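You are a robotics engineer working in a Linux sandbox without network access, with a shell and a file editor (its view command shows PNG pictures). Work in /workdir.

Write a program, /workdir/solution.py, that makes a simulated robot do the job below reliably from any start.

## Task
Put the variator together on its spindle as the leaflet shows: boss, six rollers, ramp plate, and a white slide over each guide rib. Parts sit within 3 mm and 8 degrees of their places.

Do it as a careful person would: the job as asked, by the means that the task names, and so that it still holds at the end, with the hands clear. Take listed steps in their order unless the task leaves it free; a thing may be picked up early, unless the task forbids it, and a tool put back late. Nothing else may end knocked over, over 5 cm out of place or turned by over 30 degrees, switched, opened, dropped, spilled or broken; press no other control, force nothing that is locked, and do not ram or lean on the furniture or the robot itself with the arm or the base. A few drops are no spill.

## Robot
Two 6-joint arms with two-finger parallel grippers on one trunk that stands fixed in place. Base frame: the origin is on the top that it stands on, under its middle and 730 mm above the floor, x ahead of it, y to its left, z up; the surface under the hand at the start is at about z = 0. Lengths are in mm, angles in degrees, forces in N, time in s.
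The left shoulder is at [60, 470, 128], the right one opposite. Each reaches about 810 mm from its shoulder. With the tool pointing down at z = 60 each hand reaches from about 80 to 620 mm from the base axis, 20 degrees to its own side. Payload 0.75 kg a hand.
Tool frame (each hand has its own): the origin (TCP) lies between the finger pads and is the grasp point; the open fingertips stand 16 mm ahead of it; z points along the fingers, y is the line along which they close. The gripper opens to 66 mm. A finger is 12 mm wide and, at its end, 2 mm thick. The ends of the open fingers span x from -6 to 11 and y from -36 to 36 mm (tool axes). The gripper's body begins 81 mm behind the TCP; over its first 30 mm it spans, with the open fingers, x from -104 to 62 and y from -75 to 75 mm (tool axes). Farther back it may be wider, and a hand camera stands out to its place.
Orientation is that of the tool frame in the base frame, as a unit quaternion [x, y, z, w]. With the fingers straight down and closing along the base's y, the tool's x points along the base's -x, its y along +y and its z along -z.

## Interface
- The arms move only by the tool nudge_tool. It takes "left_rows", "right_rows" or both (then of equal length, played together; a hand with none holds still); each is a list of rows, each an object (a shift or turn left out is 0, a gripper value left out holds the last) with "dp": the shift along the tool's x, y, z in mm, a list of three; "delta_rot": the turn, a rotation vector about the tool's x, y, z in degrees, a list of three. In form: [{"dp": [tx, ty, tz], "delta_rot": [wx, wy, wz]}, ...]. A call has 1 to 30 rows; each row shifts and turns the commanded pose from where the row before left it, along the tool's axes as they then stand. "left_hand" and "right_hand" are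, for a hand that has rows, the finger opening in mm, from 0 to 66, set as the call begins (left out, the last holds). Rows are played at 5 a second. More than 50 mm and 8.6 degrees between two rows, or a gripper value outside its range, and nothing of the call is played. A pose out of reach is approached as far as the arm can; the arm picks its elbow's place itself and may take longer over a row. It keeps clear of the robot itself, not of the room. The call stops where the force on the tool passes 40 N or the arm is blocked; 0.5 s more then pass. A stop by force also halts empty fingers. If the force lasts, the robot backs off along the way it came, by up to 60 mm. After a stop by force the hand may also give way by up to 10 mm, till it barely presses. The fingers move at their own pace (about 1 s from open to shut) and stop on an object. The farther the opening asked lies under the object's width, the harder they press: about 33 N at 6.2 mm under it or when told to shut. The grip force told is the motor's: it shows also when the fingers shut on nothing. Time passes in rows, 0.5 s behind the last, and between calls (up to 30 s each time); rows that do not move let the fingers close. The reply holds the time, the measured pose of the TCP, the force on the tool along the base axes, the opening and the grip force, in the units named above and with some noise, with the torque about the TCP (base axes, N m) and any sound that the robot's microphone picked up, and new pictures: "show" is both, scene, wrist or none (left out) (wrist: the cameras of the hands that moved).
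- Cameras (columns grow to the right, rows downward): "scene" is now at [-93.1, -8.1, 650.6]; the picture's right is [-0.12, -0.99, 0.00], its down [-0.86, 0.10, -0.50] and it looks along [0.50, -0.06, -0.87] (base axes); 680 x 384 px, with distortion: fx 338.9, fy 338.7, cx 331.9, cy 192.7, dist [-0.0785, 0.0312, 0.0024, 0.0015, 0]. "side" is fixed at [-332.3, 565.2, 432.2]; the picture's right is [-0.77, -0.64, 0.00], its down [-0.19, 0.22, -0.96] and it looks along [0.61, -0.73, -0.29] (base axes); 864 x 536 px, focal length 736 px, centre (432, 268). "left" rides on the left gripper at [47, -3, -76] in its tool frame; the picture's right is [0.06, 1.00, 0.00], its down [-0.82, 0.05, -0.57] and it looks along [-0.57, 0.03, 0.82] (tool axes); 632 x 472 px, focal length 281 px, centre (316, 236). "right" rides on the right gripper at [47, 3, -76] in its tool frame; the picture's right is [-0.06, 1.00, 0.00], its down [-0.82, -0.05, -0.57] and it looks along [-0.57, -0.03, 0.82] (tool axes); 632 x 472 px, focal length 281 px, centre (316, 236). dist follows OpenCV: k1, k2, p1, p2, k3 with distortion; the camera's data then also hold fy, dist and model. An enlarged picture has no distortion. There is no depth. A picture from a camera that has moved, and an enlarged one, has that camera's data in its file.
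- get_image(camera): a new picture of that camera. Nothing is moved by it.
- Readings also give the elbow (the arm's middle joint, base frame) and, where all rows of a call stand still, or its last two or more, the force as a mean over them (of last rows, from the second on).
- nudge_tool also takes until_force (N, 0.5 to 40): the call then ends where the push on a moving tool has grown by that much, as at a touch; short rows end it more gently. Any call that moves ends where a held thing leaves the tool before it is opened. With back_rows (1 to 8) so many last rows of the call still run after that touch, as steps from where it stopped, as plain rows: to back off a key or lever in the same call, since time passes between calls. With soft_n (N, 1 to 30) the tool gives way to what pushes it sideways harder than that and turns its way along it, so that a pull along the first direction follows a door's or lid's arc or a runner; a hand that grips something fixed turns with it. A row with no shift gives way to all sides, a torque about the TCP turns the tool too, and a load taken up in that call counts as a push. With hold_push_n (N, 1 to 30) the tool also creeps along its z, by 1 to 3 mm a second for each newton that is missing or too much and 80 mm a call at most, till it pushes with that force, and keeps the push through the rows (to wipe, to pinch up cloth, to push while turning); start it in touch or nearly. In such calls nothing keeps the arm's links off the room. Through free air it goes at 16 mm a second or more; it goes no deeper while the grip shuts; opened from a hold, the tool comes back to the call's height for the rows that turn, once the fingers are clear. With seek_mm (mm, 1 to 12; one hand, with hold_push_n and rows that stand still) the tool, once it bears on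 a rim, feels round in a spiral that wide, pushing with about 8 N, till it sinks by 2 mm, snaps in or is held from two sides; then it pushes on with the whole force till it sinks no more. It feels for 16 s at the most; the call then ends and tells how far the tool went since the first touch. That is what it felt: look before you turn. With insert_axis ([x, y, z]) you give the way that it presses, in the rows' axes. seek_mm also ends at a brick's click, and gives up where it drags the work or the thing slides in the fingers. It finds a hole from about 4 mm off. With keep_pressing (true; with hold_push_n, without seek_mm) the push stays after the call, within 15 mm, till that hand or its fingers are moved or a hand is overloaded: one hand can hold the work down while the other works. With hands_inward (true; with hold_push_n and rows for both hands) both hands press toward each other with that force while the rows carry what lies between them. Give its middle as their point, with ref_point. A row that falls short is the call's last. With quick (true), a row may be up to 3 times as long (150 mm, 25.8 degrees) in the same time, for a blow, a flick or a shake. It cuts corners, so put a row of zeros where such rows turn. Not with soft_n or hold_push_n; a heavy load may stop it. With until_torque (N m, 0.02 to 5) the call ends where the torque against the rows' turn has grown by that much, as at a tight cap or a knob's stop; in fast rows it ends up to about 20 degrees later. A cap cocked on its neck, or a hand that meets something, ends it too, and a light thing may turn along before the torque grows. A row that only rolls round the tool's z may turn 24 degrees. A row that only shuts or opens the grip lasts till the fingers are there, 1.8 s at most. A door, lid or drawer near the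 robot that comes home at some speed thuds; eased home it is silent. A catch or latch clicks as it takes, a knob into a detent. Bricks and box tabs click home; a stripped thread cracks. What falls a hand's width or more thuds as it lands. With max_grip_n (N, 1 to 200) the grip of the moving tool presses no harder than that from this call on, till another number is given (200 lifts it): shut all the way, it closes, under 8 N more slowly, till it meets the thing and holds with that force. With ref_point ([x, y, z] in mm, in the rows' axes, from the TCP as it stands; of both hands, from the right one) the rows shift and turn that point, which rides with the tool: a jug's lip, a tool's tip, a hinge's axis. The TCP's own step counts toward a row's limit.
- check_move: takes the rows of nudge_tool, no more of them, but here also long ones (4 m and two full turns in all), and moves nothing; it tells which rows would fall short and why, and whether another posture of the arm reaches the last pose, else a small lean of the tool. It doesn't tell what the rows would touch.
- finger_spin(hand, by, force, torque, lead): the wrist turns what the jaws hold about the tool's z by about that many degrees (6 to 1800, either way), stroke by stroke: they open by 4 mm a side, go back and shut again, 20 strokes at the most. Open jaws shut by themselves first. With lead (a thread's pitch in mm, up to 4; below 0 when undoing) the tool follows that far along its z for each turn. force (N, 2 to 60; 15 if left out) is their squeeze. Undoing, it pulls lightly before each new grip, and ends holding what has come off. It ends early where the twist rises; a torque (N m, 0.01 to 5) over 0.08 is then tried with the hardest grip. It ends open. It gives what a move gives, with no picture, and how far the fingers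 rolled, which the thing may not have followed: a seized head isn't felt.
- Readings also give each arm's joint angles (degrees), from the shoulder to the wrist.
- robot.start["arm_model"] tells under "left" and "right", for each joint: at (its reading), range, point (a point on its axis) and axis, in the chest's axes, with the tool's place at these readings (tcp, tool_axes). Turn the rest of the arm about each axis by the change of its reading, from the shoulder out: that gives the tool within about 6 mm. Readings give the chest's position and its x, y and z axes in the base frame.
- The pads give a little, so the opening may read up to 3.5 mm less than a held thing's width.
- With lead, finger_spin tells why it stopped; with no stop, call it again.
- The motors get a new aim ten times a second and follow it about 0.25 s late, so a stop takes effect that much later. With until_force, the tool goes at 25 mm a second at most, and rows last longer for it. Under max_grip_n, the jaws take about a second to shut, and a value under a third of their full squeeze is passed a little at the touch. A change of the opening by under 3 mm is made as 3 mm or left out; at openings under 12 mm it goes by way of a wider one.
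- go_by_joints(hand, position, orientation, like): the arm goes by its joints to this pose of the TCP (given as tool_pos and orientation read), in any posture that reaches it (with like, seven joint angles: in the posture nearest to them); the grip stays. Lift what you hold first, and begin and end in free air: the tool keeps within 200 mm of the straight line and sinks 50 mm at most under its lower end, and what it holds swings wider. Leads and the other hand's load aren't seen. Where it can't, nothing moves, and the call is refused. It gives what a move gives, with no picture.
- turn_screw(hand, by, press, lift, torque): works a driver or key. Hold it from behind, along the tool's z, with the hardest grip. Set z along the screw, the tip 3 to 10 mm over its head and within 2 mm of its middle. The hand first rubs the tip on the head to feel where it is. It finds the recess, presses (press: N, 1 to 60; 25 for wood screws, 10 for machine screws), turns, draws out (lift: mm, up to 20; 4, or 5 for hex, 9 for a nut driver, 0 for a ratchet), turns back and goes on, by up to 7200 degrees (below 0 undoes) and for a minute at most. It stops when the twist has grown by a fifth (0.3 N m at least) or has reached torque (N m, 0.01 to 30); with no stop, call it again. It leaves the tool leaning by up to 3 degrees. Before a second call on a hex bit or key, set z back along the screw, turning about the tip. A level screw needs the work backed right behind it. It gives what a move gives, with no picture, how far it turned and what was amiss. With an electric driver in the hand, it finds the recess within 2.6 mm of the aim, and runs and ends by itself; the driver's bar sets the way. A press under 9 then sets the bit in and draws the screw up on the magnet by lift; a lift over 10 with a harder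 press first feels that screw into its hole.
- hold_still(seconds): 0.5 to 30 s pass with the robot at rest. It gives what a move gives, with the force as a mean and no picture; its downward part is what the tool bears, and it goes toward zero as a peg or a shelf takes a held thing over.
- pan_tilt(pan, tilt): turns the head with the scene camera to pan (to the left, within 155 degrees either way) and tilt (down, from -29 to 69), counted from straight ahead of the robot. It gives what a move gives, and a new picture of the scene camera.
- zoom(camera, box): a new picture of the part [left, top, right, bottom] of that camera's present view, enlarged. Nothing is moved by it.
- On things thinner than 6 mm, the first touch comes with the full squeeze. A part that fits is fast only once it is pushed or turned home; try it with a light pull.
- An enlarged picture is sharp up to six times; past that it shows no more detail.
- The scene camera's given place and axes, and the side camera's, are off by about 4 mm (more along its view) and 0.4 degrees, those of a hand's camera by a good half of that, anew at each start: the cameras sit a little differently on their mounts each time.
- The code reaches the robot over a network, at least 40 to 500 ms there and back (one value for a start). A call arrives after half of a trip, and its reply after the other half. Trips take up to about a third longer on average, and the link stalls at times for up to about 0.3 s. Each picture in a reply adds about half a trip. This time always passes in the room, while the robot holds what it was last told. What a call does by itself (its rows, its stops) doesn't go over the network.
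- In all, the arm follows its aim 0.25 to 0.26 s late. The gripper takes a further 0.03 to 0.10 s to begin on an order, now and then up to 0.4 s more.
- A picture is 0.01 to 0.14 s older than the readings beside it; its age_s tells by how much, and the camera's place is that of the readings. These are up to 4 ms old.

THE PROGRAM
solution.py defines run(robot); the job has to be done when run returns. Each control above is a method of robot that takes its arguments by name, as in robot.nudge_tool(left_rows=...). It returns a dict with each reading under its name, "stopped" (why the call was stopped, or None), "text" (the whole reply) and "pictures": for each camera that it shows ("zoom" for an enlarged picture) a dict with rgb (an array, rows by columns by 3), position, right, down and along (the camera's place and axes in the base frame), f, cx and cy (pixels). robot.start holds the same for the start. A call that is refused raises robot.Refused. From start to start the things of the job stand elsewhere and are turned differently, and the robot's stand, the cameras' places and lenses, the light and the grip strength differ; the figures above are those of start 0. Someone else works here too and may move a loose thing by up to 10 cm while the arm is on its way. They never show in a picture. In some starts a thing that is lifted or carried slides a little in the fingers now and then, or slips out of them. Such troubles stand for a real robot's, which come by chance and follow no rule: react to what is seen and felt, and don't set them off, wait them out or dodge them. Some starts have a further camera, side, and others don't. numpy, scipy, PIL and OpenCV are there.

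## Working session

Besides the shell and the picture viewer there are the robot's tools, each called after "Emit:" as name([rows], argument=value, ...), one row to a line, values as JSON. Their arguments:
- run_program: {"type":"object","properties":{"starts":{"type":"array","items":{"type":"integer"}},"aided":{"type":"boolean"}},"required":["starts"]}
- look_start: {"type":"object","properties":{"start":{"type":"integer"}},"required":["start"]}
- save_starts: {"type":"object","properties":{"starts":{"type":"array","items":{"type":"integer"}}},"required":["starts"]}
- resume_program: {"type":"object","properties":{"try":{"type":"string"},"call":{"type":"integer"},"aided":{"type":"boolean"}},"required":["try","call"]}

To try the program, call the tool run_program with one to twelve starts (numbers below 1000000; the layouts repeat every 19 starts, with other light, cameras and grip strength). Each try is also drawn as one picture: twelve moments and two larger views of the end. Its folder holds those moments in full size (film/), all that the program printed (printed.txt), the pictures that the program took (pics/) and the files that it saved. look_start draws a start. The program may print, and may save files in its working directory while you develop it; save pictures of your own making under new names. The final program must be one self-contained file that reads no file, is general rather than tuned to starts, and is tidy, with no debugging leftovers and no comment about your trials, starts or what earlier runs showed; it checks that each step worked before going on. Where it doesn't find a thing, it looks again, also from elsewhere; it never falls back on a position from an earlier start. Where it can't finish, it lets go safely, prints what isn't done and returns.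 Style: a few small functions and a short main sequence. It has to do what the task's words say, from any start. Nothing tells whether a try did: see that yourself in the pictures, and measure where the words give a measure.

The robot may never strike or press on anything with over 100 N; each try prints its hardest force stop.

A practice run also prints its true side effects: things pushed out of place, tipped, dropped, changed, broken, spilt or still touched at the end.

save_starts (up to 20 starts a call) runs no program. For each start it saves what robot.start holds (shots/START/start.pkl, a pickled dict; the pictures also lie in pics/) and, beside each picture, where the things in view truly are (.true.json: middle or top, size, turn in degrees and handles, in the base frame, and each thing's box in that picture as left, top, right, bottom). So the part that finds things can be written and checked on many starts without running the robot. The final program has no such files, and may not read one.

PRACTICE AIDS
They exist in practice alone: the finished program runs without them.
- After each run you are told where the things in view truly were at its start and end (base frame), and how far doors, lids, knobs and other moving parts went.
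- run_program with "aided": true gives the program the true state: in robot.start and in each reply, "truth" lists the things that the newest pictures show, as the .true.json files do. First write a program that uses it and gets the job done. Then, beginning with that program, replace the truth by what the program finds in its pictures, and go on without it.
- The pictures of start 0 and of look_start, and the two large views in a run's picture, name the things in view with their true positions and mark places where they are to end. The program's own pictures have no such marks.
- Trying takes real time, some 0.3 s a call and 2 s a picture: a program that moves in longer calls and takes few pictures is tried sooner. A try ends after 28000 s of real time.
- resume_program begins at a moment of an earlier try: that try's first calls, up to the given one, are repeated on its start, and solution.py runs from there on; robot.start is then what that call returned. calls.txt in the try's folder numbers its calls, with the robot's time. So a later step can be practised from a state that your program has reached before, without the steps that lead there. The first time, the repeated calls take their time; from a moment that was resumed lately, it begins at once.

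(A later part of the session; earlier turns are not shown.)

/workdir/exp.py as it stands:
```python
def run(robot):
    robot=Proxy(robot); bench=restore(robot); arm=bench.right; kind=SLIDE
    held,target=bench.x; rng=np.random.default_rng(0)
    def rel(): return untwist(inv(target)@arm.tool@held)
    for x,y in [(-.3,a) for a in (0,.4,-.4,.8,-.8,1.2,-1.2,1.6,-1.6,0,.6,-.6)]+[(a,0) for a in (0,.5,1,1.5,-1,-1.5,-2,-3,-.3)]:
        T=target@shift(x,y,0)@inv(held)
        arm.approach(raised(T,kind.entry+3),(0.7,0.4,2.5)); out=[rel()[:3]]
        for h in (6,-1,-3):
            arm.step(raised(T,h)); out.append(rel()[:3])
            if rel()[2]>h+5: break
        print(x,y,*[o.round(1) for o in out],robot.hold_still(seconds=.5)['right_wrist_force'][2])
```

```bash
cd /workdir; ls; wc -l src/*.py; cat build.sh
```

```text
base.py
build.sh
cal_011_start20.pkl
cal_012_start22.pkl
cal_012_start24.pkl
cal_012_start31.pkl
dev.py
exp.py
exp_plate.py
fitlib.py
kin.py
lib.py
mont.py
pics
prt.py
pul.pkl
pul.py
pul2.pkl
runs
shots
solution.py
src
start0
t1.py
t2.py
t3.py
t4.py
t5.py
v
  110 src/a_geometry.py
  226 src/b_vision.py
  142 src/c_models.py
  149 src/d_arm.py
  140 src/e_survey.py
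  113 src/f_plan.py
   97 src/g_bench.py
  130 src/h_skills.py
 1107 total
#!/bin/bash
# build.sh final | build.sh exp.py [state.pkl]
cd /workdir
cat src/*.py dev.py > lib.py
if [ "$1" = final ]; then cat src/*.py > solution.py; else cat lib.py $1 > solution.py; fi
[ -n "$2" ] && echo "STATE='$(base64 -w0 $2)'" >> solution.py
python3 -c "import solution"
```

```bash
cd /workdir; cat src/a_geometry.py src/b_vision.py src/c_models.py
```

```text
"""Assemble the variator: boss, six rollers, ramp plate, three slides.

Every pose is a 4 x 4 matrix in mm.  Parts are measured by fitting edge models to
enlarged pictures, and the hand is steered by what its own camera sees.
"""
import functools
import itertools
from collections import namedtuple

import cv2
import numpy as np
from numpy.linalg import inv, norm
from scipy.optimize import least_squares
from scipy.spatial import ConvexHull
from scipy.spatial.transform import Rotation


class Trouble(Exception):
    """A step did not work; the scene has to be looked at afresh."""


# ---------------------------------------------------------------- geometry

def pose(position=(0, 0, 0), axes=np.eye(3)):
    T = np.eye(4)
    T[:3, :3], T[:3, 3] = axes, position
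    return T


def shift(x=0.0, y=0.0, z=0.0):
    return pose((x, y, z))


def turn(axis, degrees):
    i, j = {'x': (1, 2), 'y': (2, 0), 'z': (0, 1)}[axis]
    T = np.eye(4)
    T[i, i] = T[j, j] = np.cos(np.radians(degrees))
    T[j, i] = np.sin(np.radians(degrees))
    T[i, j] = -T[j, i]
    return T


def twist(v):
    """The pose made of a shift v[:3] and a rotation vector v[3:] in degrees."""
    return pose(v[:3], cv2.Rodrigues(np.radians(np.asarray(v[3:], float)))[0])


def untwist(T):
    return np.r_[T[:3, 3], Rotation.from_matrix(T[:3, :3]).as_rotvec(degrees=True)]


def apply(T, points):
    return np.asarray(points) @ T[:3, :3].T + T[:3, 3]


def gap(T, goal):
    """Shift and rotation vector, along the base axes, that lead from T to goal."""
    return np.r_[goal[:3, 3] - T[:3, 3], untwist(goal @ inv(T))[3:]]


def moved(T, v):
    """T shifted, and turned about its own origin, along the base axes."""
    return pose(T[:3, 3] + v[:3], twist(v)[:3, :3] @ T[:3, :3])


def heading(v):
    return np.degrees(np.arctan2(v[1], v[0]))


def wrap(angle, period=360):
    return (angle + period / 2) % period - period / 2


def tool_pose(position, yaw, lean=0):
    """Fingers down, closing level, their tips leaning by `lean` toward `yaw`."""
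    return pose(position) @ turn('z', yaw) @ turn('y', 180 - lean)


# -------------------------------------------------------------- kinematics

SIGN = {'right': 1, 'left': -1}
UPPER_ARM, FOREARM, WRIST_TO_TCP = (60, 0, 300), 300.0, 199.7
JOINT_LOW = np.array([-120, -60, 26, -100, 12, -168])
JOINT_HIGH = np.array([120, 66, 165, 100, 120, 168])


def shoulder(side):
    return np.array([60, -470 * SIGN[side], 128.0])


def forward(side, q):
    s = SIGN[side]
    return (pose(shoulder(side)) @ turn('z', s * q[0]) @ turn('y', q[1]) @ pose(UPPER_ARM)
            @ turn('y', q[2] - 90) @ shift(FOREARM) @ turn('x', s * q[3]) @ turn('y', q[4])
            @ turn('x', s * q[5]) @ shift(WRIST_TO_TCP) @ turn('y', 90))


def inverse(side, T):
    """Joint angles for a tool pose, elbow up; beyond reach the arm comes out stretched."""
    s, upper = SIGN[side], norm(UPPER_ARM)
    wrist = T[:3, 3] - WRIST_TO_TCP * T[:3, 2] - shoulder(side)
    reach, rise = norm(wrist), heading([norm(wrist[:2]), wrist[2]])
    cosines = [(a * a + reach ** 2 - b * b) / (2 * a * reach)
               for a, b in ((upper, FOREARM), (FOREARM, upper))]
    above, below = np.degrees(np.arccos(np.clip(cosines, -1, 1)))
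    lift = heading(UPPER_ARM[::2]) - rise - above
    R = turn('y', rise - below) @ turn('z', -heading(wrist)) @ T @ turn('y', -90)
    return np.array([s * heading(wrist), lift, 90 - lift - rise + below,
                     s * heading([-R[2, 0], R[1, 0]]), heading([R[0, 0], norm(R[1:3, 0])]),
                     s * heading([R[0, 2], R[0, 1]])])


# ------------------------------------------------------------------ shapes

def block(x0, x1, y0, y1, z0, z1):
    return np.array(list(itertools.product((x0, x1), (y0, y1), (z0, z1))), float)


class Shape:
    """Edges to look for in pictures, and solids that hide things and stand in the way."""

    def __init__(self, step):
        self.step, self.edges, self.hulls, self.tubes = step, np.empty((0, 6)), [], []
        self.corners = []

    def path(self, points):
        for a, b in zip(np.array(points[:-1], float), np.array(points[1:], float)):
            n = max(1, round(norm(b - a) / self.step))
            along = a + np.outer((np.arange(n) + 0.5) / n, b - a)
            self.edges = np.r_[self.edges, np.c_[along, np.tile((b - a) / norm(b - a), (n, 1))]]

    def ring(self, radius, z):
        a = np.linspace(0, 2 * np.pi, max(12, round(6 * radius / self.step)), endpoint=False)
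        c, s = np.cos(a), np.sin(a)
        self.edges = np.r_[self.edges, np.c_[radius * c, radius * s, z + 0 * a, -s, c, 0 * a]]

    def prism(self, polygon, bottom, top, T=np.eye(4)):
        for z in (bottom, top):
            self.path(apply(T, [(x, y, z) for x, y in polygon + polygon[:1]]))
        for x, y in polygon:
            self.path(apply(T, [(x, y, bottom), (x, y, top)]))

    def solid(self, points):
        self.hulls.append(np.unique(ConvexHull(points).equations.round(6), axis=0))
        self.corners.append(np.array(points, float))

    def tube(self, inner, outer, bottom, top):
        self.tubes.append((inner, outer, bottom, top))
        a = np.radians(np.arange(0, 360, 15))
        self.corners.append(np.vstack([np.c_[outer * np.cos(a), outer * np.sin(a), z + 0 * a]
                                       for z in (bottom, top)]))

    def outline(self, eye):
        """Edge points with their directions, the sides of the tubes as seen from eye included."""
        edges = [self.edges]
        for (_, radius, bottom, top), side in itertools.product(self.tubes, (-1, 1)):
            a = np.arctan2(eye[1], eye[0]) + side * np.arccos(min(1, radius / norm(eye[:2])))
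            edges += [[radius * np.cos(a), radius * np.sin(a), z, 0, 0, 1]
                      for z in np.arange(bottom + self.step, top - self.step / 2, self.step)]
        return np.vstack(edges)

    def hides(self, points, eye, skin=0.25):
        rays, hidden = eye - points + 1e-9, np.zeros(len(points), bool)
        for planes in self.hulls:
            rate = rays @ planes[:, :3].T + 1e-12
            t = -(points @ planes[:, :3].T + planes[:, 3] + skin) / rate
            hidden |= (np.where(rate < 0, t, 0).max(1).clip(0)
                       < np.where(rate > 0, t, 1).min(1).clip(None, 1))
        closest = -(rays * points)[:, :2].sum(1) / (rays[:, :2] ** 2).sum(1)
        for inner, outer, bottom, top in self.tubes:
            t0, t1 = np.sort([(z - points[:, 2]) / rays[:, 2] for z in (bottom + skin, top - skin)],
                             axis=0).clip(0, 1)
            r0, r1, least = (norm((points + t[:, None] * rays)[:, :2], axis=1)
                             for t in (t0, t1, closest.clip(t0, t1)))
            hidden |= (t0 < t1) & (least < outer - skin) & (np.maximum(r0, r1) > inner + skin)
        return hidden

    def distance(self, points):
        """About how far each point is from the solids; below zero inside."""
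        r, z = norm(points[:, :2], axis=1), points[:, 2]
        return np.min([(points @ h[:, :3].T + h[:, 3]).max(1) for h in self.hulls]
                      + [np.max([a - r, r - b, c - z, z - d], 0) for a, b, c, d in self.tubes], 0)


# ---------------------------------------------------------------- pictures

Fit = namedtuple('Fit', 'score pose')


def camera_pose(picture):
    axes = np.array([picture[k] for k in ('right', 'down', 'along')], float).T
    return pose(picture['position'], Rotation.from_matrix(axes).as_matrix())


def tints(rgb):
    """Redness, blueness and brightness on a log scale, so that shade hardly alters the first two."""
    light = np.log(cv2.GaussianBlur(rgb.astype(np.float32), (0, 0), 0.7) + 8)
    return np.dstack([light[..., 0] - light[..., 1], light[..., 2] - light[..., 1], light[..., 1]])


def white_balance(rgb):
    """The tint that grey has in a picture that shows much of the green mat."""
    tint = tints(rgb).reshape(-1, 3)
    about = np.median(tint[tint[:, 0] <= np.percentile(tint[:, 0], 15)], axis=0) + (0.3, 0.12, 0)
    grey = tint[(norm((tint - about)[:, :2], axis=1) < 0.1) & (tint[:, 2] > about[2])]
    return np.r_[np.median(np.vstack([grey, about]), axis=0)[:2], 0]


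class View:
    """An undistorted picture, its camera's pose, and the (shape, pose) pairs that block it."""

    def __init__(self, picture, camera, blockers=(), balance=(0.03, -0.08, 0)):
        self.rgb, self.f, self.balance = picture['rgb'], picture['f'], balance
        self.centre = np.array([picture['cx'], picture['cy']]) - 0.5
        self.size = np.array(self.rgb.shape[1::-1])
        self.camera, self.blockers = camera, list(blockers)
        self.image = cv2.GaussianBlur(np.log(self.rgb.astype(np.float32) + 25), (0, 0), 0.7)

    def pixels(self, points):
        local = apply(inv(self.camera), points)
        return self.centre + self.f * local[..., :2] / local[..., 2:].clip(1)

    def scale(self, point):
        """Pixels per mm at this point."""
        return self.f / max(apply(inv(self.camera), point)[2], 1)

    def point(self, pixels, z):
        """Where the rays through these pixels meet the level z."""
        flat = (np.asarray(pixels) - self.centre) / self.f
        rays = np.insert(flat, 2, 1, axis=-1) @ self.camera[:3, :3].T
        return self.camera[:3, 3] + rays * (z - self.camera[2, 3]) / rays[..., 2:].clip(None, -0.05)

    def cover(self, shape, T):
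        """The pixels that a shape takes up."""
        mask = np.zeros(self.rgb.shape[:2], np.uint8)
        for corners in shape.corners:
            hull = cv2.convexHull(self.pixels(apply(T, corners)).round().astype(np.int32))
            cv2.fillConvexPoly(mask, hull, 1)
        return mask > 0

    def trace(self, edges, T):
        """Pixels of edge points, and the edges' normals in the picture."""
        at = self.pixels(apply(T, edges[:, :3]))
        along = self.pixels(apply(T, edges[:, :3] + 0.1 * edges[:, 3:])) - at
        return at, along[:, ::-1] * [1, -1] / (norm(along, axis=1)[:, None] + 1e-9)

    def visible(self, shape, T):
        eye = self.camera[:3, 3]
        edges = shape.outline(apply(inv(T), eye))
        for other, place in [(shape, T)] + self.blockers:
            edges = edges[~other.hides(apply(inv(place) @ T, edges[:, :3]), apply(inv(place), eye))]
        at, rays = self.pixels(apply(T, edges[:, :3])), edges[:, :3] - apply(inv(T), eye)
        end_on = abs((rays * edges[:, 3:]).sum(1)) > 0.95 * norm(rays, axis=1)
        return edges[(at > 3).all(1) & (at < self.size - 4).all(1) & ~end_on]

    def masks(self):
        red, blue, bright = np.moveaxis(tints(self.rgb) - self.balance, 2, 0)
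        hue, strength = heading([red, -blue]), np.hypot(red, blue)
        mat = red < -0.14
        grey = ~mat & (strength < 0.17)
        return {'mat': mat, 'grey': grey,
                'white': grey & (bright > np.median(bright[mat] if mat.any() else bright) + 0.2),
                'orange': (strength > 0.65) & (abs(hue - 32) < 14),
                'gold': (strength > 0.2) & (strength < 0.85) & (abs(hue - 84) < 12),
                'wood': (strength > 0.25) & (strength < 0.75) & (abs(hue - 61) < 11)}

    def edge_maps(self):
        """For eight directions, how much each pixel looks like an edge that faces that way."""
        image = cv2.GaussianBlur(self.image, (0, 0), 1.0)
        gx, gy = cv2.Sobel(image, -1, 1, 0) / 4, cv2.Sobel(image, -1, 0, 1) / 4
        power = [((gx * np.cos(a) + gy * np.sin(a)) ** 2).sum(2, np.float32)
                 for a in np.arange(8) * np.pi / 8]
        return [cv2.GaussianBlur(p / (p + 4 * power[k - 4] + 0.01), (0, 0), 2.0)
                for k, p in enumerate(power)]


def nearest_edges(view, at, normals, blur):
    """How far along each normal the likeliest edge of the picture lies, and its weight."""
    s, sums = np.arange(-int(3 * blur + 3), int(3 * blur + 3) + 0.1, 0.5), 0
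    for aside in (-2, 0, 2):
        xy = (at + aside * normals[:, ::-1] * [-1, 1])[:, None] + s[:, None] * normals[:, None]
        sums = sums + cv2.remap(view.image, xy.astype(np.float32), None, cv2.INTER_LINEAR,
                                borderMode=cv2.BORDER_REPLICATE)
    slope = norm(sums[:, 4:] - sums[:, :-4], axis=2) / 3
    left, mid, right, s = slope[:, :-2], slope[:, 1:-1], slope[:, 2:], s[3:-3]
    weight = ((mid >= left) & (mid > right)) * mid ** 2 / (mid ** 2 + 0.15 ** 2)
    weight = weight * np.exp(-0.5 * (s / blur) ** 2)
    best = np.arange(len(at)), weight.argmax(1)
    peak = (left - right)[best] / (2 * (left - 2 * mid + right)[best] - 1e-9)
    return s[best[1]] + 0.5 * peak.clip(-0.5, 0.5), weight[best]


def refine(view, shape, T, guess, slack, axes=np.eye(3)):
    """Pull the shape onto the picture's edges; slack is its freedom from guess along the axes."""
    stiffness = np.kron(np.eye(2), axes.T @ guess[:3, :3]) / np.array(slack, float)[:, None]
    for blur in (4, 3, 2, 1.5, 1):
        edges = view.visible(shape, T)
        if len(edges) < 12:
            return Fit(0, T)
        for _ in range(2):
            at, normals = view.trace(edges, T)
            offsets, weights = nearest_edges(view, at, normals, blur)
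            rays = apply(inv(view.camera) @ T, edges[:, :3])
            pull = np.c_[normals, -(normals * rays[:, :2]).sum(1) / rays[:, 2]] / rays[:, 2:]
            pull = view.f * pull @ view.camera[:3, :3].T @ T[:3, :3]
            J = np.c_[pull, np.radians(np.cross(edges[:, :3], pull))]
            spring = (2 * blur) ** 2 * stiffness.T @ stiffness
            T = T @ twist(np.linalg.solve(J.T @ (J * weights[:, None]) + spring,
                                          J.T @ (weights * offsets) - spring @ untwist(inv(guess) @ T)))
    return Fit(weights.sum() / (len(weights) + 8), T)


def slide_over(view, shape, T, radius):
    """The shift across the view, by up to radius mm, that lays the shape best on the edges."""
    at, normals = view.trace(view.visible(shape, T), T)
    reach = int(radius * view.scale(T[:3, 3])) + 1
    votes = np.zeros((2 * reach + 1, 2 * reach + 1), np.float32)
    facing = np.round(heading(normals.T) / 22.5).astype(int) % 8
    for (u, v), k in zip(at.round().astype(int) - reach, facing):
        patch = view.edge_maps[k][max(v, 0):v + len(votes), max(u, 0):u + len(votes)]
        votes[max(-v, 0):, max(-u, 0):][:patch.shape[0], :patch.shape[1]] += patch
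    step = np.array(np.unravel_index(votes.argmax(), votes.shape))[::-1] - reach
    place = T[:3, 3] + view.camera[:3, :2] @ step / view.scale(T[:3, 3])
    return Fit(votes.max() / (len(at) + 8), pose(place, T[:3, :3]))


def best(fits):
    return max(fits, key=lambda fit: fit.score, default=Fit(0, None))


def locate(view, shape, guesses, radius, slack, axes=np.eye(3), keep=4):
    """The best fit of a shape that lies within radius mm of one of the guesses."""
    rough = sorted(((slide_over(view, shape, T, radius), T) for T in guesses), key=lambda r: -r[0].score)
    return best(refine(view, shape, fit.pose, guess, slack, axes) for fit, guess in rough[:keep])


# ------------------------------------------------------------- the variator

RIM_HEIGHT = 49.5


def pulley_shape():
    """Origin on the axis, level with the rim; x points along a guide rib."""
    s = Shape(3.0)
    for radius, z in ((55, 0), (52.1, 0), (55, -15.1), (57.6, -17), (16, 3.2), (12.1, 3.2),
                      (5, 32.4), (7, 29)):
        s.ring(radius, z)
    for tube in ((52.1, 55, -15.1, 0), (0, 56, -17, -15.7), (12.1, 16, -15.7, 3.2),
                 (-1, 7, -15.7, 29), (-1, 5.5, 29, 31.5)):
        s.tube(*tube)
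    for k in range(3):
        T = turn('z', 120 * k)
        s.prism([(40.2, -1.9), (53.9, -1.9), (53.9, 1.9), (40.2, 1.9)], -15.7, 19.5, T)
        s.solid(apply(T, block(40.2, 53.9, -1.9, 1.9, -15.7, 19.5)))
    for k in range(6):
        T = turn('z', 30 + 60 * k)
        s.path(apply(T, [(29.2, -7.7, -15.7), (29.2, 7.7, -15.7)]))
        s.solid(apply(T, [(x, y, z) for y in (-7.7, 7.7)
                          for x, z in ((29.2, -15.7), (52, -15.7), (52, -3))]))
        for side in (-1, 1):
            s.solid(apply(T, block(17, 51, 7.7 * side, 9.8 * side, -15.7, -5.1)))
            for y in (7.7, 9.8):
                s.path(apply(T, [(20, y * side, -5.1), (50, y * side, -5.1)]))
    return s


def sleeve_shape(bore, radius, length, bevel, step):
    """Origin in the middle, z along the axis."""
    s = Shape(step)
    s.tube(bore, radius, bevel - length / 2, length / 2 - bevel)
    s.tube(bore, radius - bevel, -length / 2, length / 2)
    for end in (-1, 1):
        s.ring(radius - bevel / 2, end * (length - bevel) / 2)
        s.ring(bore, end * length / 2)
    return s


def plate_shape():
    """Origin in the middle of the underside; x points along a notch."""
    s = Shape(2.5)
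    for radius, z in ((14, 14.5), (7.6, 14.5), (14, 3.5)):
        s.ring(radius, z)
    s.tube(7.6, 14, 0, 14.5)
    s.tube(7.6, 36.3, 0.4, 2.7)
    arc = [(49 * np.cos(a), 49 * np.sin(a)) for a in np.radians(np.linspace(5.6, 114.4, 36))]
    notch = [(48.8, -4.75), (36.3, -4.75), (36.3, 4.75)]
    for k in range(3):
        T = turn('z', 120 * k)
        for z in (0.4, 2.7):
            s.path(apply(T, [(x, y, z) for x, y in notch + arc]))
        s.solid(apply(T, [(x, y, z) for x, y in arc[::5] + [(14, 4.75), (-2.9, 14.5)]
                          for z in (0.4, 2.7)]))
    return s


def slide_shape():
    """Origin in the middle; the slot opens toward x, the foot is below."""
    s = Shape(1.2)
    for back, front, half, bottom, top in ((-7.5, 7.5, 8, -0.5, 7.5), (-4.7, 7.9, 4.45, -7.5, -0.5)):
        side = [(-1.9, 2.4), (front, 2.4), (front, half), (back, half)]
        s.prism(side + [(x, -y) for x, y in side[::-1]], bottom, top)
        s.solid(block(back, -1.9, -half, half, bottom, top))
        for sign in (-1, 1):
            s.solid(block(back, front, 2.4 * sign, half * sign, bottom, top))
    return s


TIP = np.array([3.3, 0, 16])


def finger_corners(opening, side, heights):
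    """Cross-sections of a finger at these heights over its tip, in the tool's frame."""
    return np.array([TIP + (x * (5 + 0.35 * h), side * (opening / 2 + y), -h) for h in heights
                     for x in (-1, 1) for y in (0.1 * h, 2 + 0.44 * h)])


def finger_shape(opening):
    s = Shape(0)
    for side in (-1, 1):
        s.solid(finger_corners(opening - 0.6, side, (-0.5, 70)))
    return s


@functools.lru_cache
def hand_points(opening):
    """Points all over the fingers and the gripper's body, in the tool's frame."""
    heights = np.r_[0:42:3, 42:80:6]
    fingers = np.vstack([finger_corners(opening, side, heights) for side in (-1, 1)]).reshape(-1, 4, 3)
    points = [a + share * (b - a) for share in np.linspace(0, 1, 7)
              for a, b in ((fingers[:, 0], fingers[:, 2]), (fingers[:, 1], fingers[:, 3]))]
    for x0, x1, half, z0, z1 in ((-40, 40, 75, -111, -81), (-104, -40, 35, -130, -81),
                                 (40, 62, 22, -111, -72), (-35, 35, 35, -230, -111)):
        points.append(list(itertools.product(np.linspace(x0, x1, 4), np.linspace(-half, half, 7),
                                             (z0, z1))))
    return np.vstack(points)


class Kind:
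    """A kind of part.

    colour, area: its mask and its size in square mm in a picture.
    rests: the ways it can lie on a level top; the first is the one it is fitted in.
    hold, sizes, width: the point that the fingertips close on, the part's sizes there along its
        axes, and the one of them that the fingers must span for fitting it.
    seats, twins: its places on the pulley, and the turns that leave it looking the same.
    entry, drop: heights over its seat at which it first meets the pulley, and is let go.
    """

    def __init__(self, name, shape, **facts):
        self.name, self.shape = name, shape
        vars(self).update(facts)


def spins(step, start=0):
    return [turn('z', angle) for angle in range(start, 360, step)]


PULLEY = pulley_shape()
BOSS = Kind('boss', sleeve_shape(7.3, 12, 38, 0.8, 1.5), colour='grey', area=(150, 1500),
            rests=[shift(z=19), shift(z=12) @ turn('x', 90)],
            hold=(0, 0, 12), sizes=(24, 24, 38), width=24,
            seats=[shift(z=-10.7)], twins=spins(15), entry=62.1, drop=3)
ROLLER = Kind('roller', sleeve_shape(2.5, 9, 14, 0.8, 1.2), colour='orange', area=(40, 900),
              rests=[shift(z=9) @ turn('x', 90), shift(z=7)],
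              hold=(0, 0, 0), sizes=(18, 18, 14), width=14,
              seats=[T @ shift(25.3, 0, -6.7) @ turn('x', 90) for T in spins(60, 30)],
              twins=[turn('x', flip) @ T for flip in (0, 180) for T in spins(5)], entry=11, drop=4)
PLATE = Kind('ramp plate', plate_shape(), colour='gold', area=(1500, 9000), rests=[np.eye(4)],
             hold=(0, 0, 7), sizes=(28, 28, 28), width=28,
             seats=[shift(z=8.3)], twins=spins(120), entry=24.1, drop=0)
SLIDE = Kind('slide', slide_shape(), colour='white', area=(40, 700),
             rests=[shift(z=z) @ turn(axis, angle) for z, axis, angle in (
                 (7.5, 'x', 0), (7.5, 'y', -90), (7.7, 'y', 90), (8, 'x', 90), (8, 'x', -90),
                 (7.5, 'x', 180))],
             hold=(0, 0, 2), sizes=(15, 16, 15), width=16,
             seats=[T @ shift(41.6, 0, 11.5) for T in spins(120)], twins=[np.eye(4)], entry=15.5, drop=0)
```

```bash
cd /workdir; cat src/d_arm.py src/e_survey.py
```

```text
# -------------------------------------------------------- cameras and arms

class Camera:
    def __init__(self, robot, name):
        self.robot, self.name, self.lens = robot, name, robot.start['pictures'][name]
        self.balance = white_balance(self.lens['rgb'])

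    def view(self, camera, point, span, blockers=()):
        """A picture from the pose `camera`, enlarged to show about span mm round a point."""
        x, y, depth = apply(inv(camera), point)
        flat, k = np.array([x, y]) / max(depth, 1), self.lens.get('dist', (0, 0))
        flat *= 1 + k[0] * (flat @ flat) + k[1] * (flat @ flat) ** 2
        size, f = np.array(self.lens['rgb'].shape[1::-1]), self.lens['f']
        half = size / 2 * np.clip(span * f / max(depth, 1) / size[1], 1 / 6, 1)
        middle = (flat * f + (self.lens['cx'], self.lens['cy'])).clip(half, size - half)
        box = np.r_[middle - half, middle + half].round().astype(int).tolist()
        picture = self.robot.zoom(camera=self.name, box=box)['pictures']['zoom']
        return View(picture, camera, blockers, self.balance)


def lag(change):
    """How far each joint's aim has to lie beyond the angle wanted, after this change."""
    falling, rising = np.array([[-0.08, -2.1, -0.8, -0.25, -0.12, -0.27], [0.08, -0.12, -0.1, 0.28, 0.15, 0.22]])
    return falling + (rising - falling) * np.clip(0.5 + change / 0.6, 0, 1)


def reading(reply, side):
    return pose(reply[side + '_tool_pos'], Rotation.from_quat(reply[side + '_orientation']).as_matrix())


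class Arm:
    """An arm that is told true tool poses.

    Its flaws (stand, joint offsets, camera mount) are fitted to its views of the pulley.
    """
    SPREAD = np.array([8, 8, 8, 0.3, 0.3, 1, 1, 0.7, 0.7, 3, 3, 3, 2, 2, 2, 0.2, 0.2, 0.2])

    def __init__(self, robot, side):
        self.robot, self.side, self.camera = robot, side, Camera(robot, side)
        self.mount = inv(reading(robot.start, side)) @ camera_pose(self.camera.lens)
        self.flaws, self.sightings = np.zeros(18), []
        self.note(robot.start)
        self.aim, self.trim = self.joints, np.zeros(6)

    def note(self, reply):
        self.joints = inverse(self.side, reading(reply, self.side))
        self.width = reply[self.side + '_width']

    def tool_at(self, joints, flaws):
        return twist(flaws[:6]) @ forward(self.side, joints + flaws[6:12])

    def camera_at(self, joints, flaws):
        return self.tool_at(joints, flaws) @ self.mount @ twist(flaws[12:])

    @property
    def tool(self):
        return self.tool_at(self.joints, self.flaws)

    def joints_for(self, T):
        return inverse(self.side, inv(twist(self.flaws[:6])) @ T) - self.flaws[6:12]

    def leeway(self, T):
        """Degrees between this pose and the nearest joint limit."""
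        q = self.joints_for(T)
        return min((q - JOINT_LOW).min(), (JOINT_HIGH - q).min())

    def look(self, point, span, blockers=()):
        return self.camera.view(self.camera_at(self.joints, self.flaws), point, span,
                                [(finger_shape(self.width), self.tool), *blockers])

    def learn(self, view, seen, truly):
        """Refit the flaws, knowing that what the view shows at `seen` truly is at `truly`."""
        self.sightings = self.sightings[:8] + self.sightings[8:][-8:]
        self.sightings.append((self.joints, inv(view.camera) @ seen, inv(truly)))

        def errors(x):
            return np.r_[x, np.ravel([untwist(back @ self.camera_at(q, x * self.SPREAD) @ local)
                                      for q, local, back in self.sightings]) / 0.15]
        self.flaws = least_squares(errors, self.flaws / self.SPREAD, max_nfev=8).x * self.SPREAD

    def rows(self, aims):
        poses = [forward(self.side, q) for q in [self.aim, *aims]]
        steps = [untwist(inv(a) @ b) for a, b in zip(poses, poses[1:])]
        return {self.side + '_rows': [{'dp': v[:3].tolist(), 'delta_rot': v[3:].tolist()} for v in steps]}

    def allows(self, *poses):
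        """Whether the robot will go through these poses without meeting itself."""
        stops = [self.aim] + [self.joints_for(T) for T in poses]
        aims = [q for a, b in zip(stops, stops[1:]) for q in np.linspace(a, b, 7)[1:]]
        return not any('fall short' in key for key in self.robot.check_move(**self.rows(aims)))

    def play(self, aims, opening=None, **options):
        if opening is not None:
            options[self.side + '_hand'] = float(opening)
        reply = self.robot.nudge_tool(**self.rows(aims), **options)
        self.note(reply)
        self.aim = aims[-1]
        if reply['stopped'] or any('out of reach' in key for key in reply):
            self.aim = self.joints + lag(1)
            raise Trouble(f'the {self.side} arm was stopped ({reply["stopped"] or "out of reach"})')

    def grip(self, opening):
        self.play([self.aim] * 3, opening)

    def travel(self, goal):
        """Swing by the joints to a pose in free air."""
        q = self.joints_for(goal)
        aim = q + lag(q - self.joints)
        T = forward(self.side, aim)
        try:
            reply = self.robot.go_by_joints(
                hand=self.side, position=T[:3, 3].tolist(), like=np.insert(aim, 2, 0).tolist(),
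                orientation=Rotation.from_matrix(T[:3, :3]).as_quat().tolist())
        except self.robot.Refused as refusal:
            raise Trouble(f'the {self.side} arm cannot go there ({refusal})') from None
        self.aim, self.trim = aim, np.zeros(6)
        self.note(reply)
        if reply['stopped']:
            self.aim = self.joints + lag(1)
            raise Trouble(f'the {self.side} arm was stopped ({reply["stopped"]})')

    def move(self, goal, speed=60, opening=None):
        """Take up the joints' slack, then go straight to a pose at about speed mm/s."""
        start = self.tool
        way = gap(start, goal)
        n = int(min(max(5 * norm(way[:3]) / speed, norm(way[3:]) / 4), 24)) + 1
        path = np.array([self.joints_for(moved(start, way * k / n)) for k in range(n + 1)])
        aims = path + lag(path[-1] - path[0])
        slack = np.linspace(self.aim, aims[0], int(min(1.5 * abs(aims[0] - self.aim).max(), 3)) + 1)
        self.play(np.vstack([slack[1:], aims[1:], aims[-1]]), opening)

    def step(self, goal):
        """A slow move that makes up for the errors met since the last swing."""
        self.move(moved(goal, self.trim), 25)
        return gap(goal, self.tool)

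    def approach(self, goal, tolerances, along=(0, 0, -1)):
        """Come to a pose in free air, again and again till it is hit within the tolerances."""
        for attempt in range(5):
            for back in (25, 12, 0):
                T = pose(-back * np.array(along)) @ goal
                rising = T[2, 3] > self.tool[2, 3]
                off = self.step(T)
                self.trim -= 0.6 * off.clip(-2, 2) * [1, 1, 0.6, 0, 0, 1] * (not rising)
            if (abs(off[:3] @ goal[:3, :3]) < np.multiply(tolerances, 1 + attempt / 4)).all():
                return True
        return False


# ------------------------------------------------------- what is on the table

Part = namedtuple('Part', 'kind pose rest')
HOLDER_TOP = 8
WORK_MIDDLE = np.array([250, -120, 0])


def grow(mask, pixels):
    disc = cv2.getStructuringElement(cv2.MORPH_ELLIPSE, (2 * pixels + 1, 2 * pixels + 1))
    return cv2.dilate(mask.astype(np.uint8), disc) > 0


def patches(mask, least=4):
    count, labels, stats, _ = cv2.connectedComponentsWithStats(mask.astype(np.uint8))
    return [labels == k for k in range(1, count) if stats[k, cv2.CC_STAT_AREA] >= least]


def pixels_of(mask):
    return np.argwhere(mask)[:, ::-1]


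def covered(view, things, margin):
    mask = np.zeros(view.rgb.shape[:2], bool)
    for shape, T in things:
        mask |= view.cover(shape, T)
    return grow(mask, margin)


def hints(view, kind):
    """Points where a part of this kind may lie, the likeliest first."""
    masks, found = view.masks, []
    for patch in patches(grow(masks[kind.colour], 1) & ~covered(view, view.blockers, 1)):
        point = view.point(pixels_of(patch).mean(0), kind.rests[0][2, 3])
        area = (patch & masks[kind.colour]).sum() / view.scale(point) ** 2
        if kind.area[0] < area < kind.area[1]:
            around = grow(patch, 5) & ~grow(patch, 2)
            bare = (masks['mat'] | masks['wood'])[around].mean()
            if bare > 0.15:
                doubt = norm(point - WORK_MIDDLE) / 600 - bare
                found.append((doubt + masks['white'][patch].mean() * (kind is BOSS), tuple(point)))
    return [np.array(point) for _, point in sorted(found)]


def pulley_hints(view):
    """Where light grey discs of the pulley's size stand free."""
    scale = view.scale(view.point(view.size / 2, RIM_HEIGHT))
    radius = norm(np.indices((int(180 * scale),) * 2) - 90 * scale, axis=0) / scale
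    disc, ring = np.float32(radius < 48), np.float32((radius > 65) & (radius < 90))
    votes = (cv2.filter2D(np.float32(view.masks['grey']) + view.masks['white'], -1, disc / disc.sum())
             - 3 * cv2.filter2D(np.float32(view.masks['grey']), -1, ring / ring.sum()))
    for _ in range(3):
        peak = cv2.minMaxLoc(votes)[3]
        yield view.point(peak, RIM_HEIGHT - 5) + (0, 0, 5)
        cv2.circle(votes, peak, int(60 * scale), -9, -1)


def is_round(kind, rest):
    """Whether the part looks the same however it is turned on the table."""
    return kind in (BOSS, ROLLER) and abs(kind.rests[rest][2, 2]) > 0.5


def likeness(view, kind, fit):
    """A fit's score, marked down if the part is mostly hidden or has the wrong colour."""
    outline = view.cover(kind.shape, fit.pose)
    shown = outline & ~covered(view, view.blockers, 0)
    masks = view.masks
    tinted = masks[kind.colour] if kind in (ROLLER, PLATE) else masks['grey'] | masks['mat']
    return (fit.score * min(1, 0.4 + (tinted & shown).sum() / (shown.sum() + 1))
            * min(1, 0.5 + shown.sum() / (outline.sum() + 1)))


def recognise(view, kind, point):
    """The part that rests near this point, and a score for how sure that is."""
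    options = []
    for rest, lying in enumerate(kind.rests):
        period = 1 if is_round(kind, rest) else {PLATE: 120, SLIDE: 360}.get(kind, 180)
        place = view.point(view.pixels(point), lying[2, 3]) * [1, 1, 0]
        guesses = [pose(place) @ turn('z', yaw) @ lying for yaw in range(0, period, 12)]
        fit = locate(view, kind.shape, guesses, max(kind.sizes) * 0.7, (20, 20, 0.3, 0.5, 0.5, 20))
        options.append((likeness(view, kind, fit) - 0.04 * (rest > 0), rest, fit.pose))
    score, rest, T = max(options)
    return score, resting(view, kind, rest, T)


def resting(view, kind, rest, T):
    """The part that the view shows at about T, set level on the mat or on the roller holder."""
    outline = view.cover(kind.shape, T)
    on_holder = view.masks['wood'][grow(outline, 6) & ~grow(outline, 2)].mean() > 0.45
    yaw = 0 if is_round(kind, rest) else yaw_between(kind, kind.rests[rest], T)
    level = turn('z', yaw) @ kind.rests[rest]
    top = np.array([0, 0, level[2, 3]])
    place = view.point(view.pixels(T[:3, 3] + top), 2 * top[2] + HOLDER_TOP * on_holder) - top
    return Part(kind, pose(place, level[:3, :3]), rest)


def yaw_between(kind, A, B):
    """The turn about the vertical that brings a part from pose A to about pose B."""
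    k = 2 if kind in (BOSS, ROLLER) else np.argmin(abs(A[2, :3]))
    return wrap(heading(B[:, k]) - heading(A[:, k]))


class Obstacles:
    """What a view shows on the table, as upright prisms, together with things of known shape."""
    CELL, CORNER, COUNT = 2.0, np.array([-200, -700]), (500, 650)
    HEIGHTS = (HOLDER_TOP + 2, 18, 40, 90, 400)

    def __init__(self, view, known, ignored=()):
        self.known, masks = known, view.masks
        things = ~masks['mat'] & ~covered(view, [*known, *ignored, *view.blockers], 3)
        things = ~grow(~things, 1)
        flat = ~grow(~(masks['wood'] | masks['gold']), 1)
        heights = np.where(things & flat, np.where(masks['wood'], *self.HEIGHTS[:2]), 0)
        for patch in patches(things & ~flat):
            spread = view.point(pixels_of(patch), 0)
            size = np.sqrt(len(spread)) / view.scale(spread.mean(0))
            cut_off = patch[[0, -1]].any() and size > 50
            heights[patch] = self.HEIGHTS[4 if cut_off else np.searchsorted((9, 25, 50, 130), size)]
        cells = np.moveaxis(np.indices(self.COUNT), 0, -1) * self.CELL + self.CORNER
        at = view.pixels(np.insert(cells, 2, 0, axis=2)).astype(np.float32)
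        heights = cv2.remap(heights.astype(np.float32), at, None, cv2.INTER_NEAREST)
        self.fields = [self.CELL * (cv2.distanceTransform(np.uint8(heights != h), cv2.DIST_L2, 3)
                                    - cv2.distanceTransform(np.uint8(heights == h), cv2.DIST_L2, 3))
                       for h in self.HEIGHTS]

    def beside(self, points):
        """For each class of height, how far the points are from such things, seen from above."""
        i, j = ((points[:, :2] - self.CORNER) / self.CELL).round().astype(int).T
        return [field[i.clip(0, self.COUNT[0] - 1), j.clip(0, self.COUNT[1] - 1)] for field in self.fields]

    def clearance(self, points):
        z = points[:, 2]
        gaps = [z.min()] + [np.maximum(side + 0.2 * z, z - h).min()
                            for side, h in zip(self.beside(points), self.HEIGHTS)]
        for shape, T in self.known:
            local = apply(inv(T), points)
            near = local[norm(local, axis=1) < 90]
            gaps += [shape.distance(near).min()] if len(near) else []
        return min(gaps)
```

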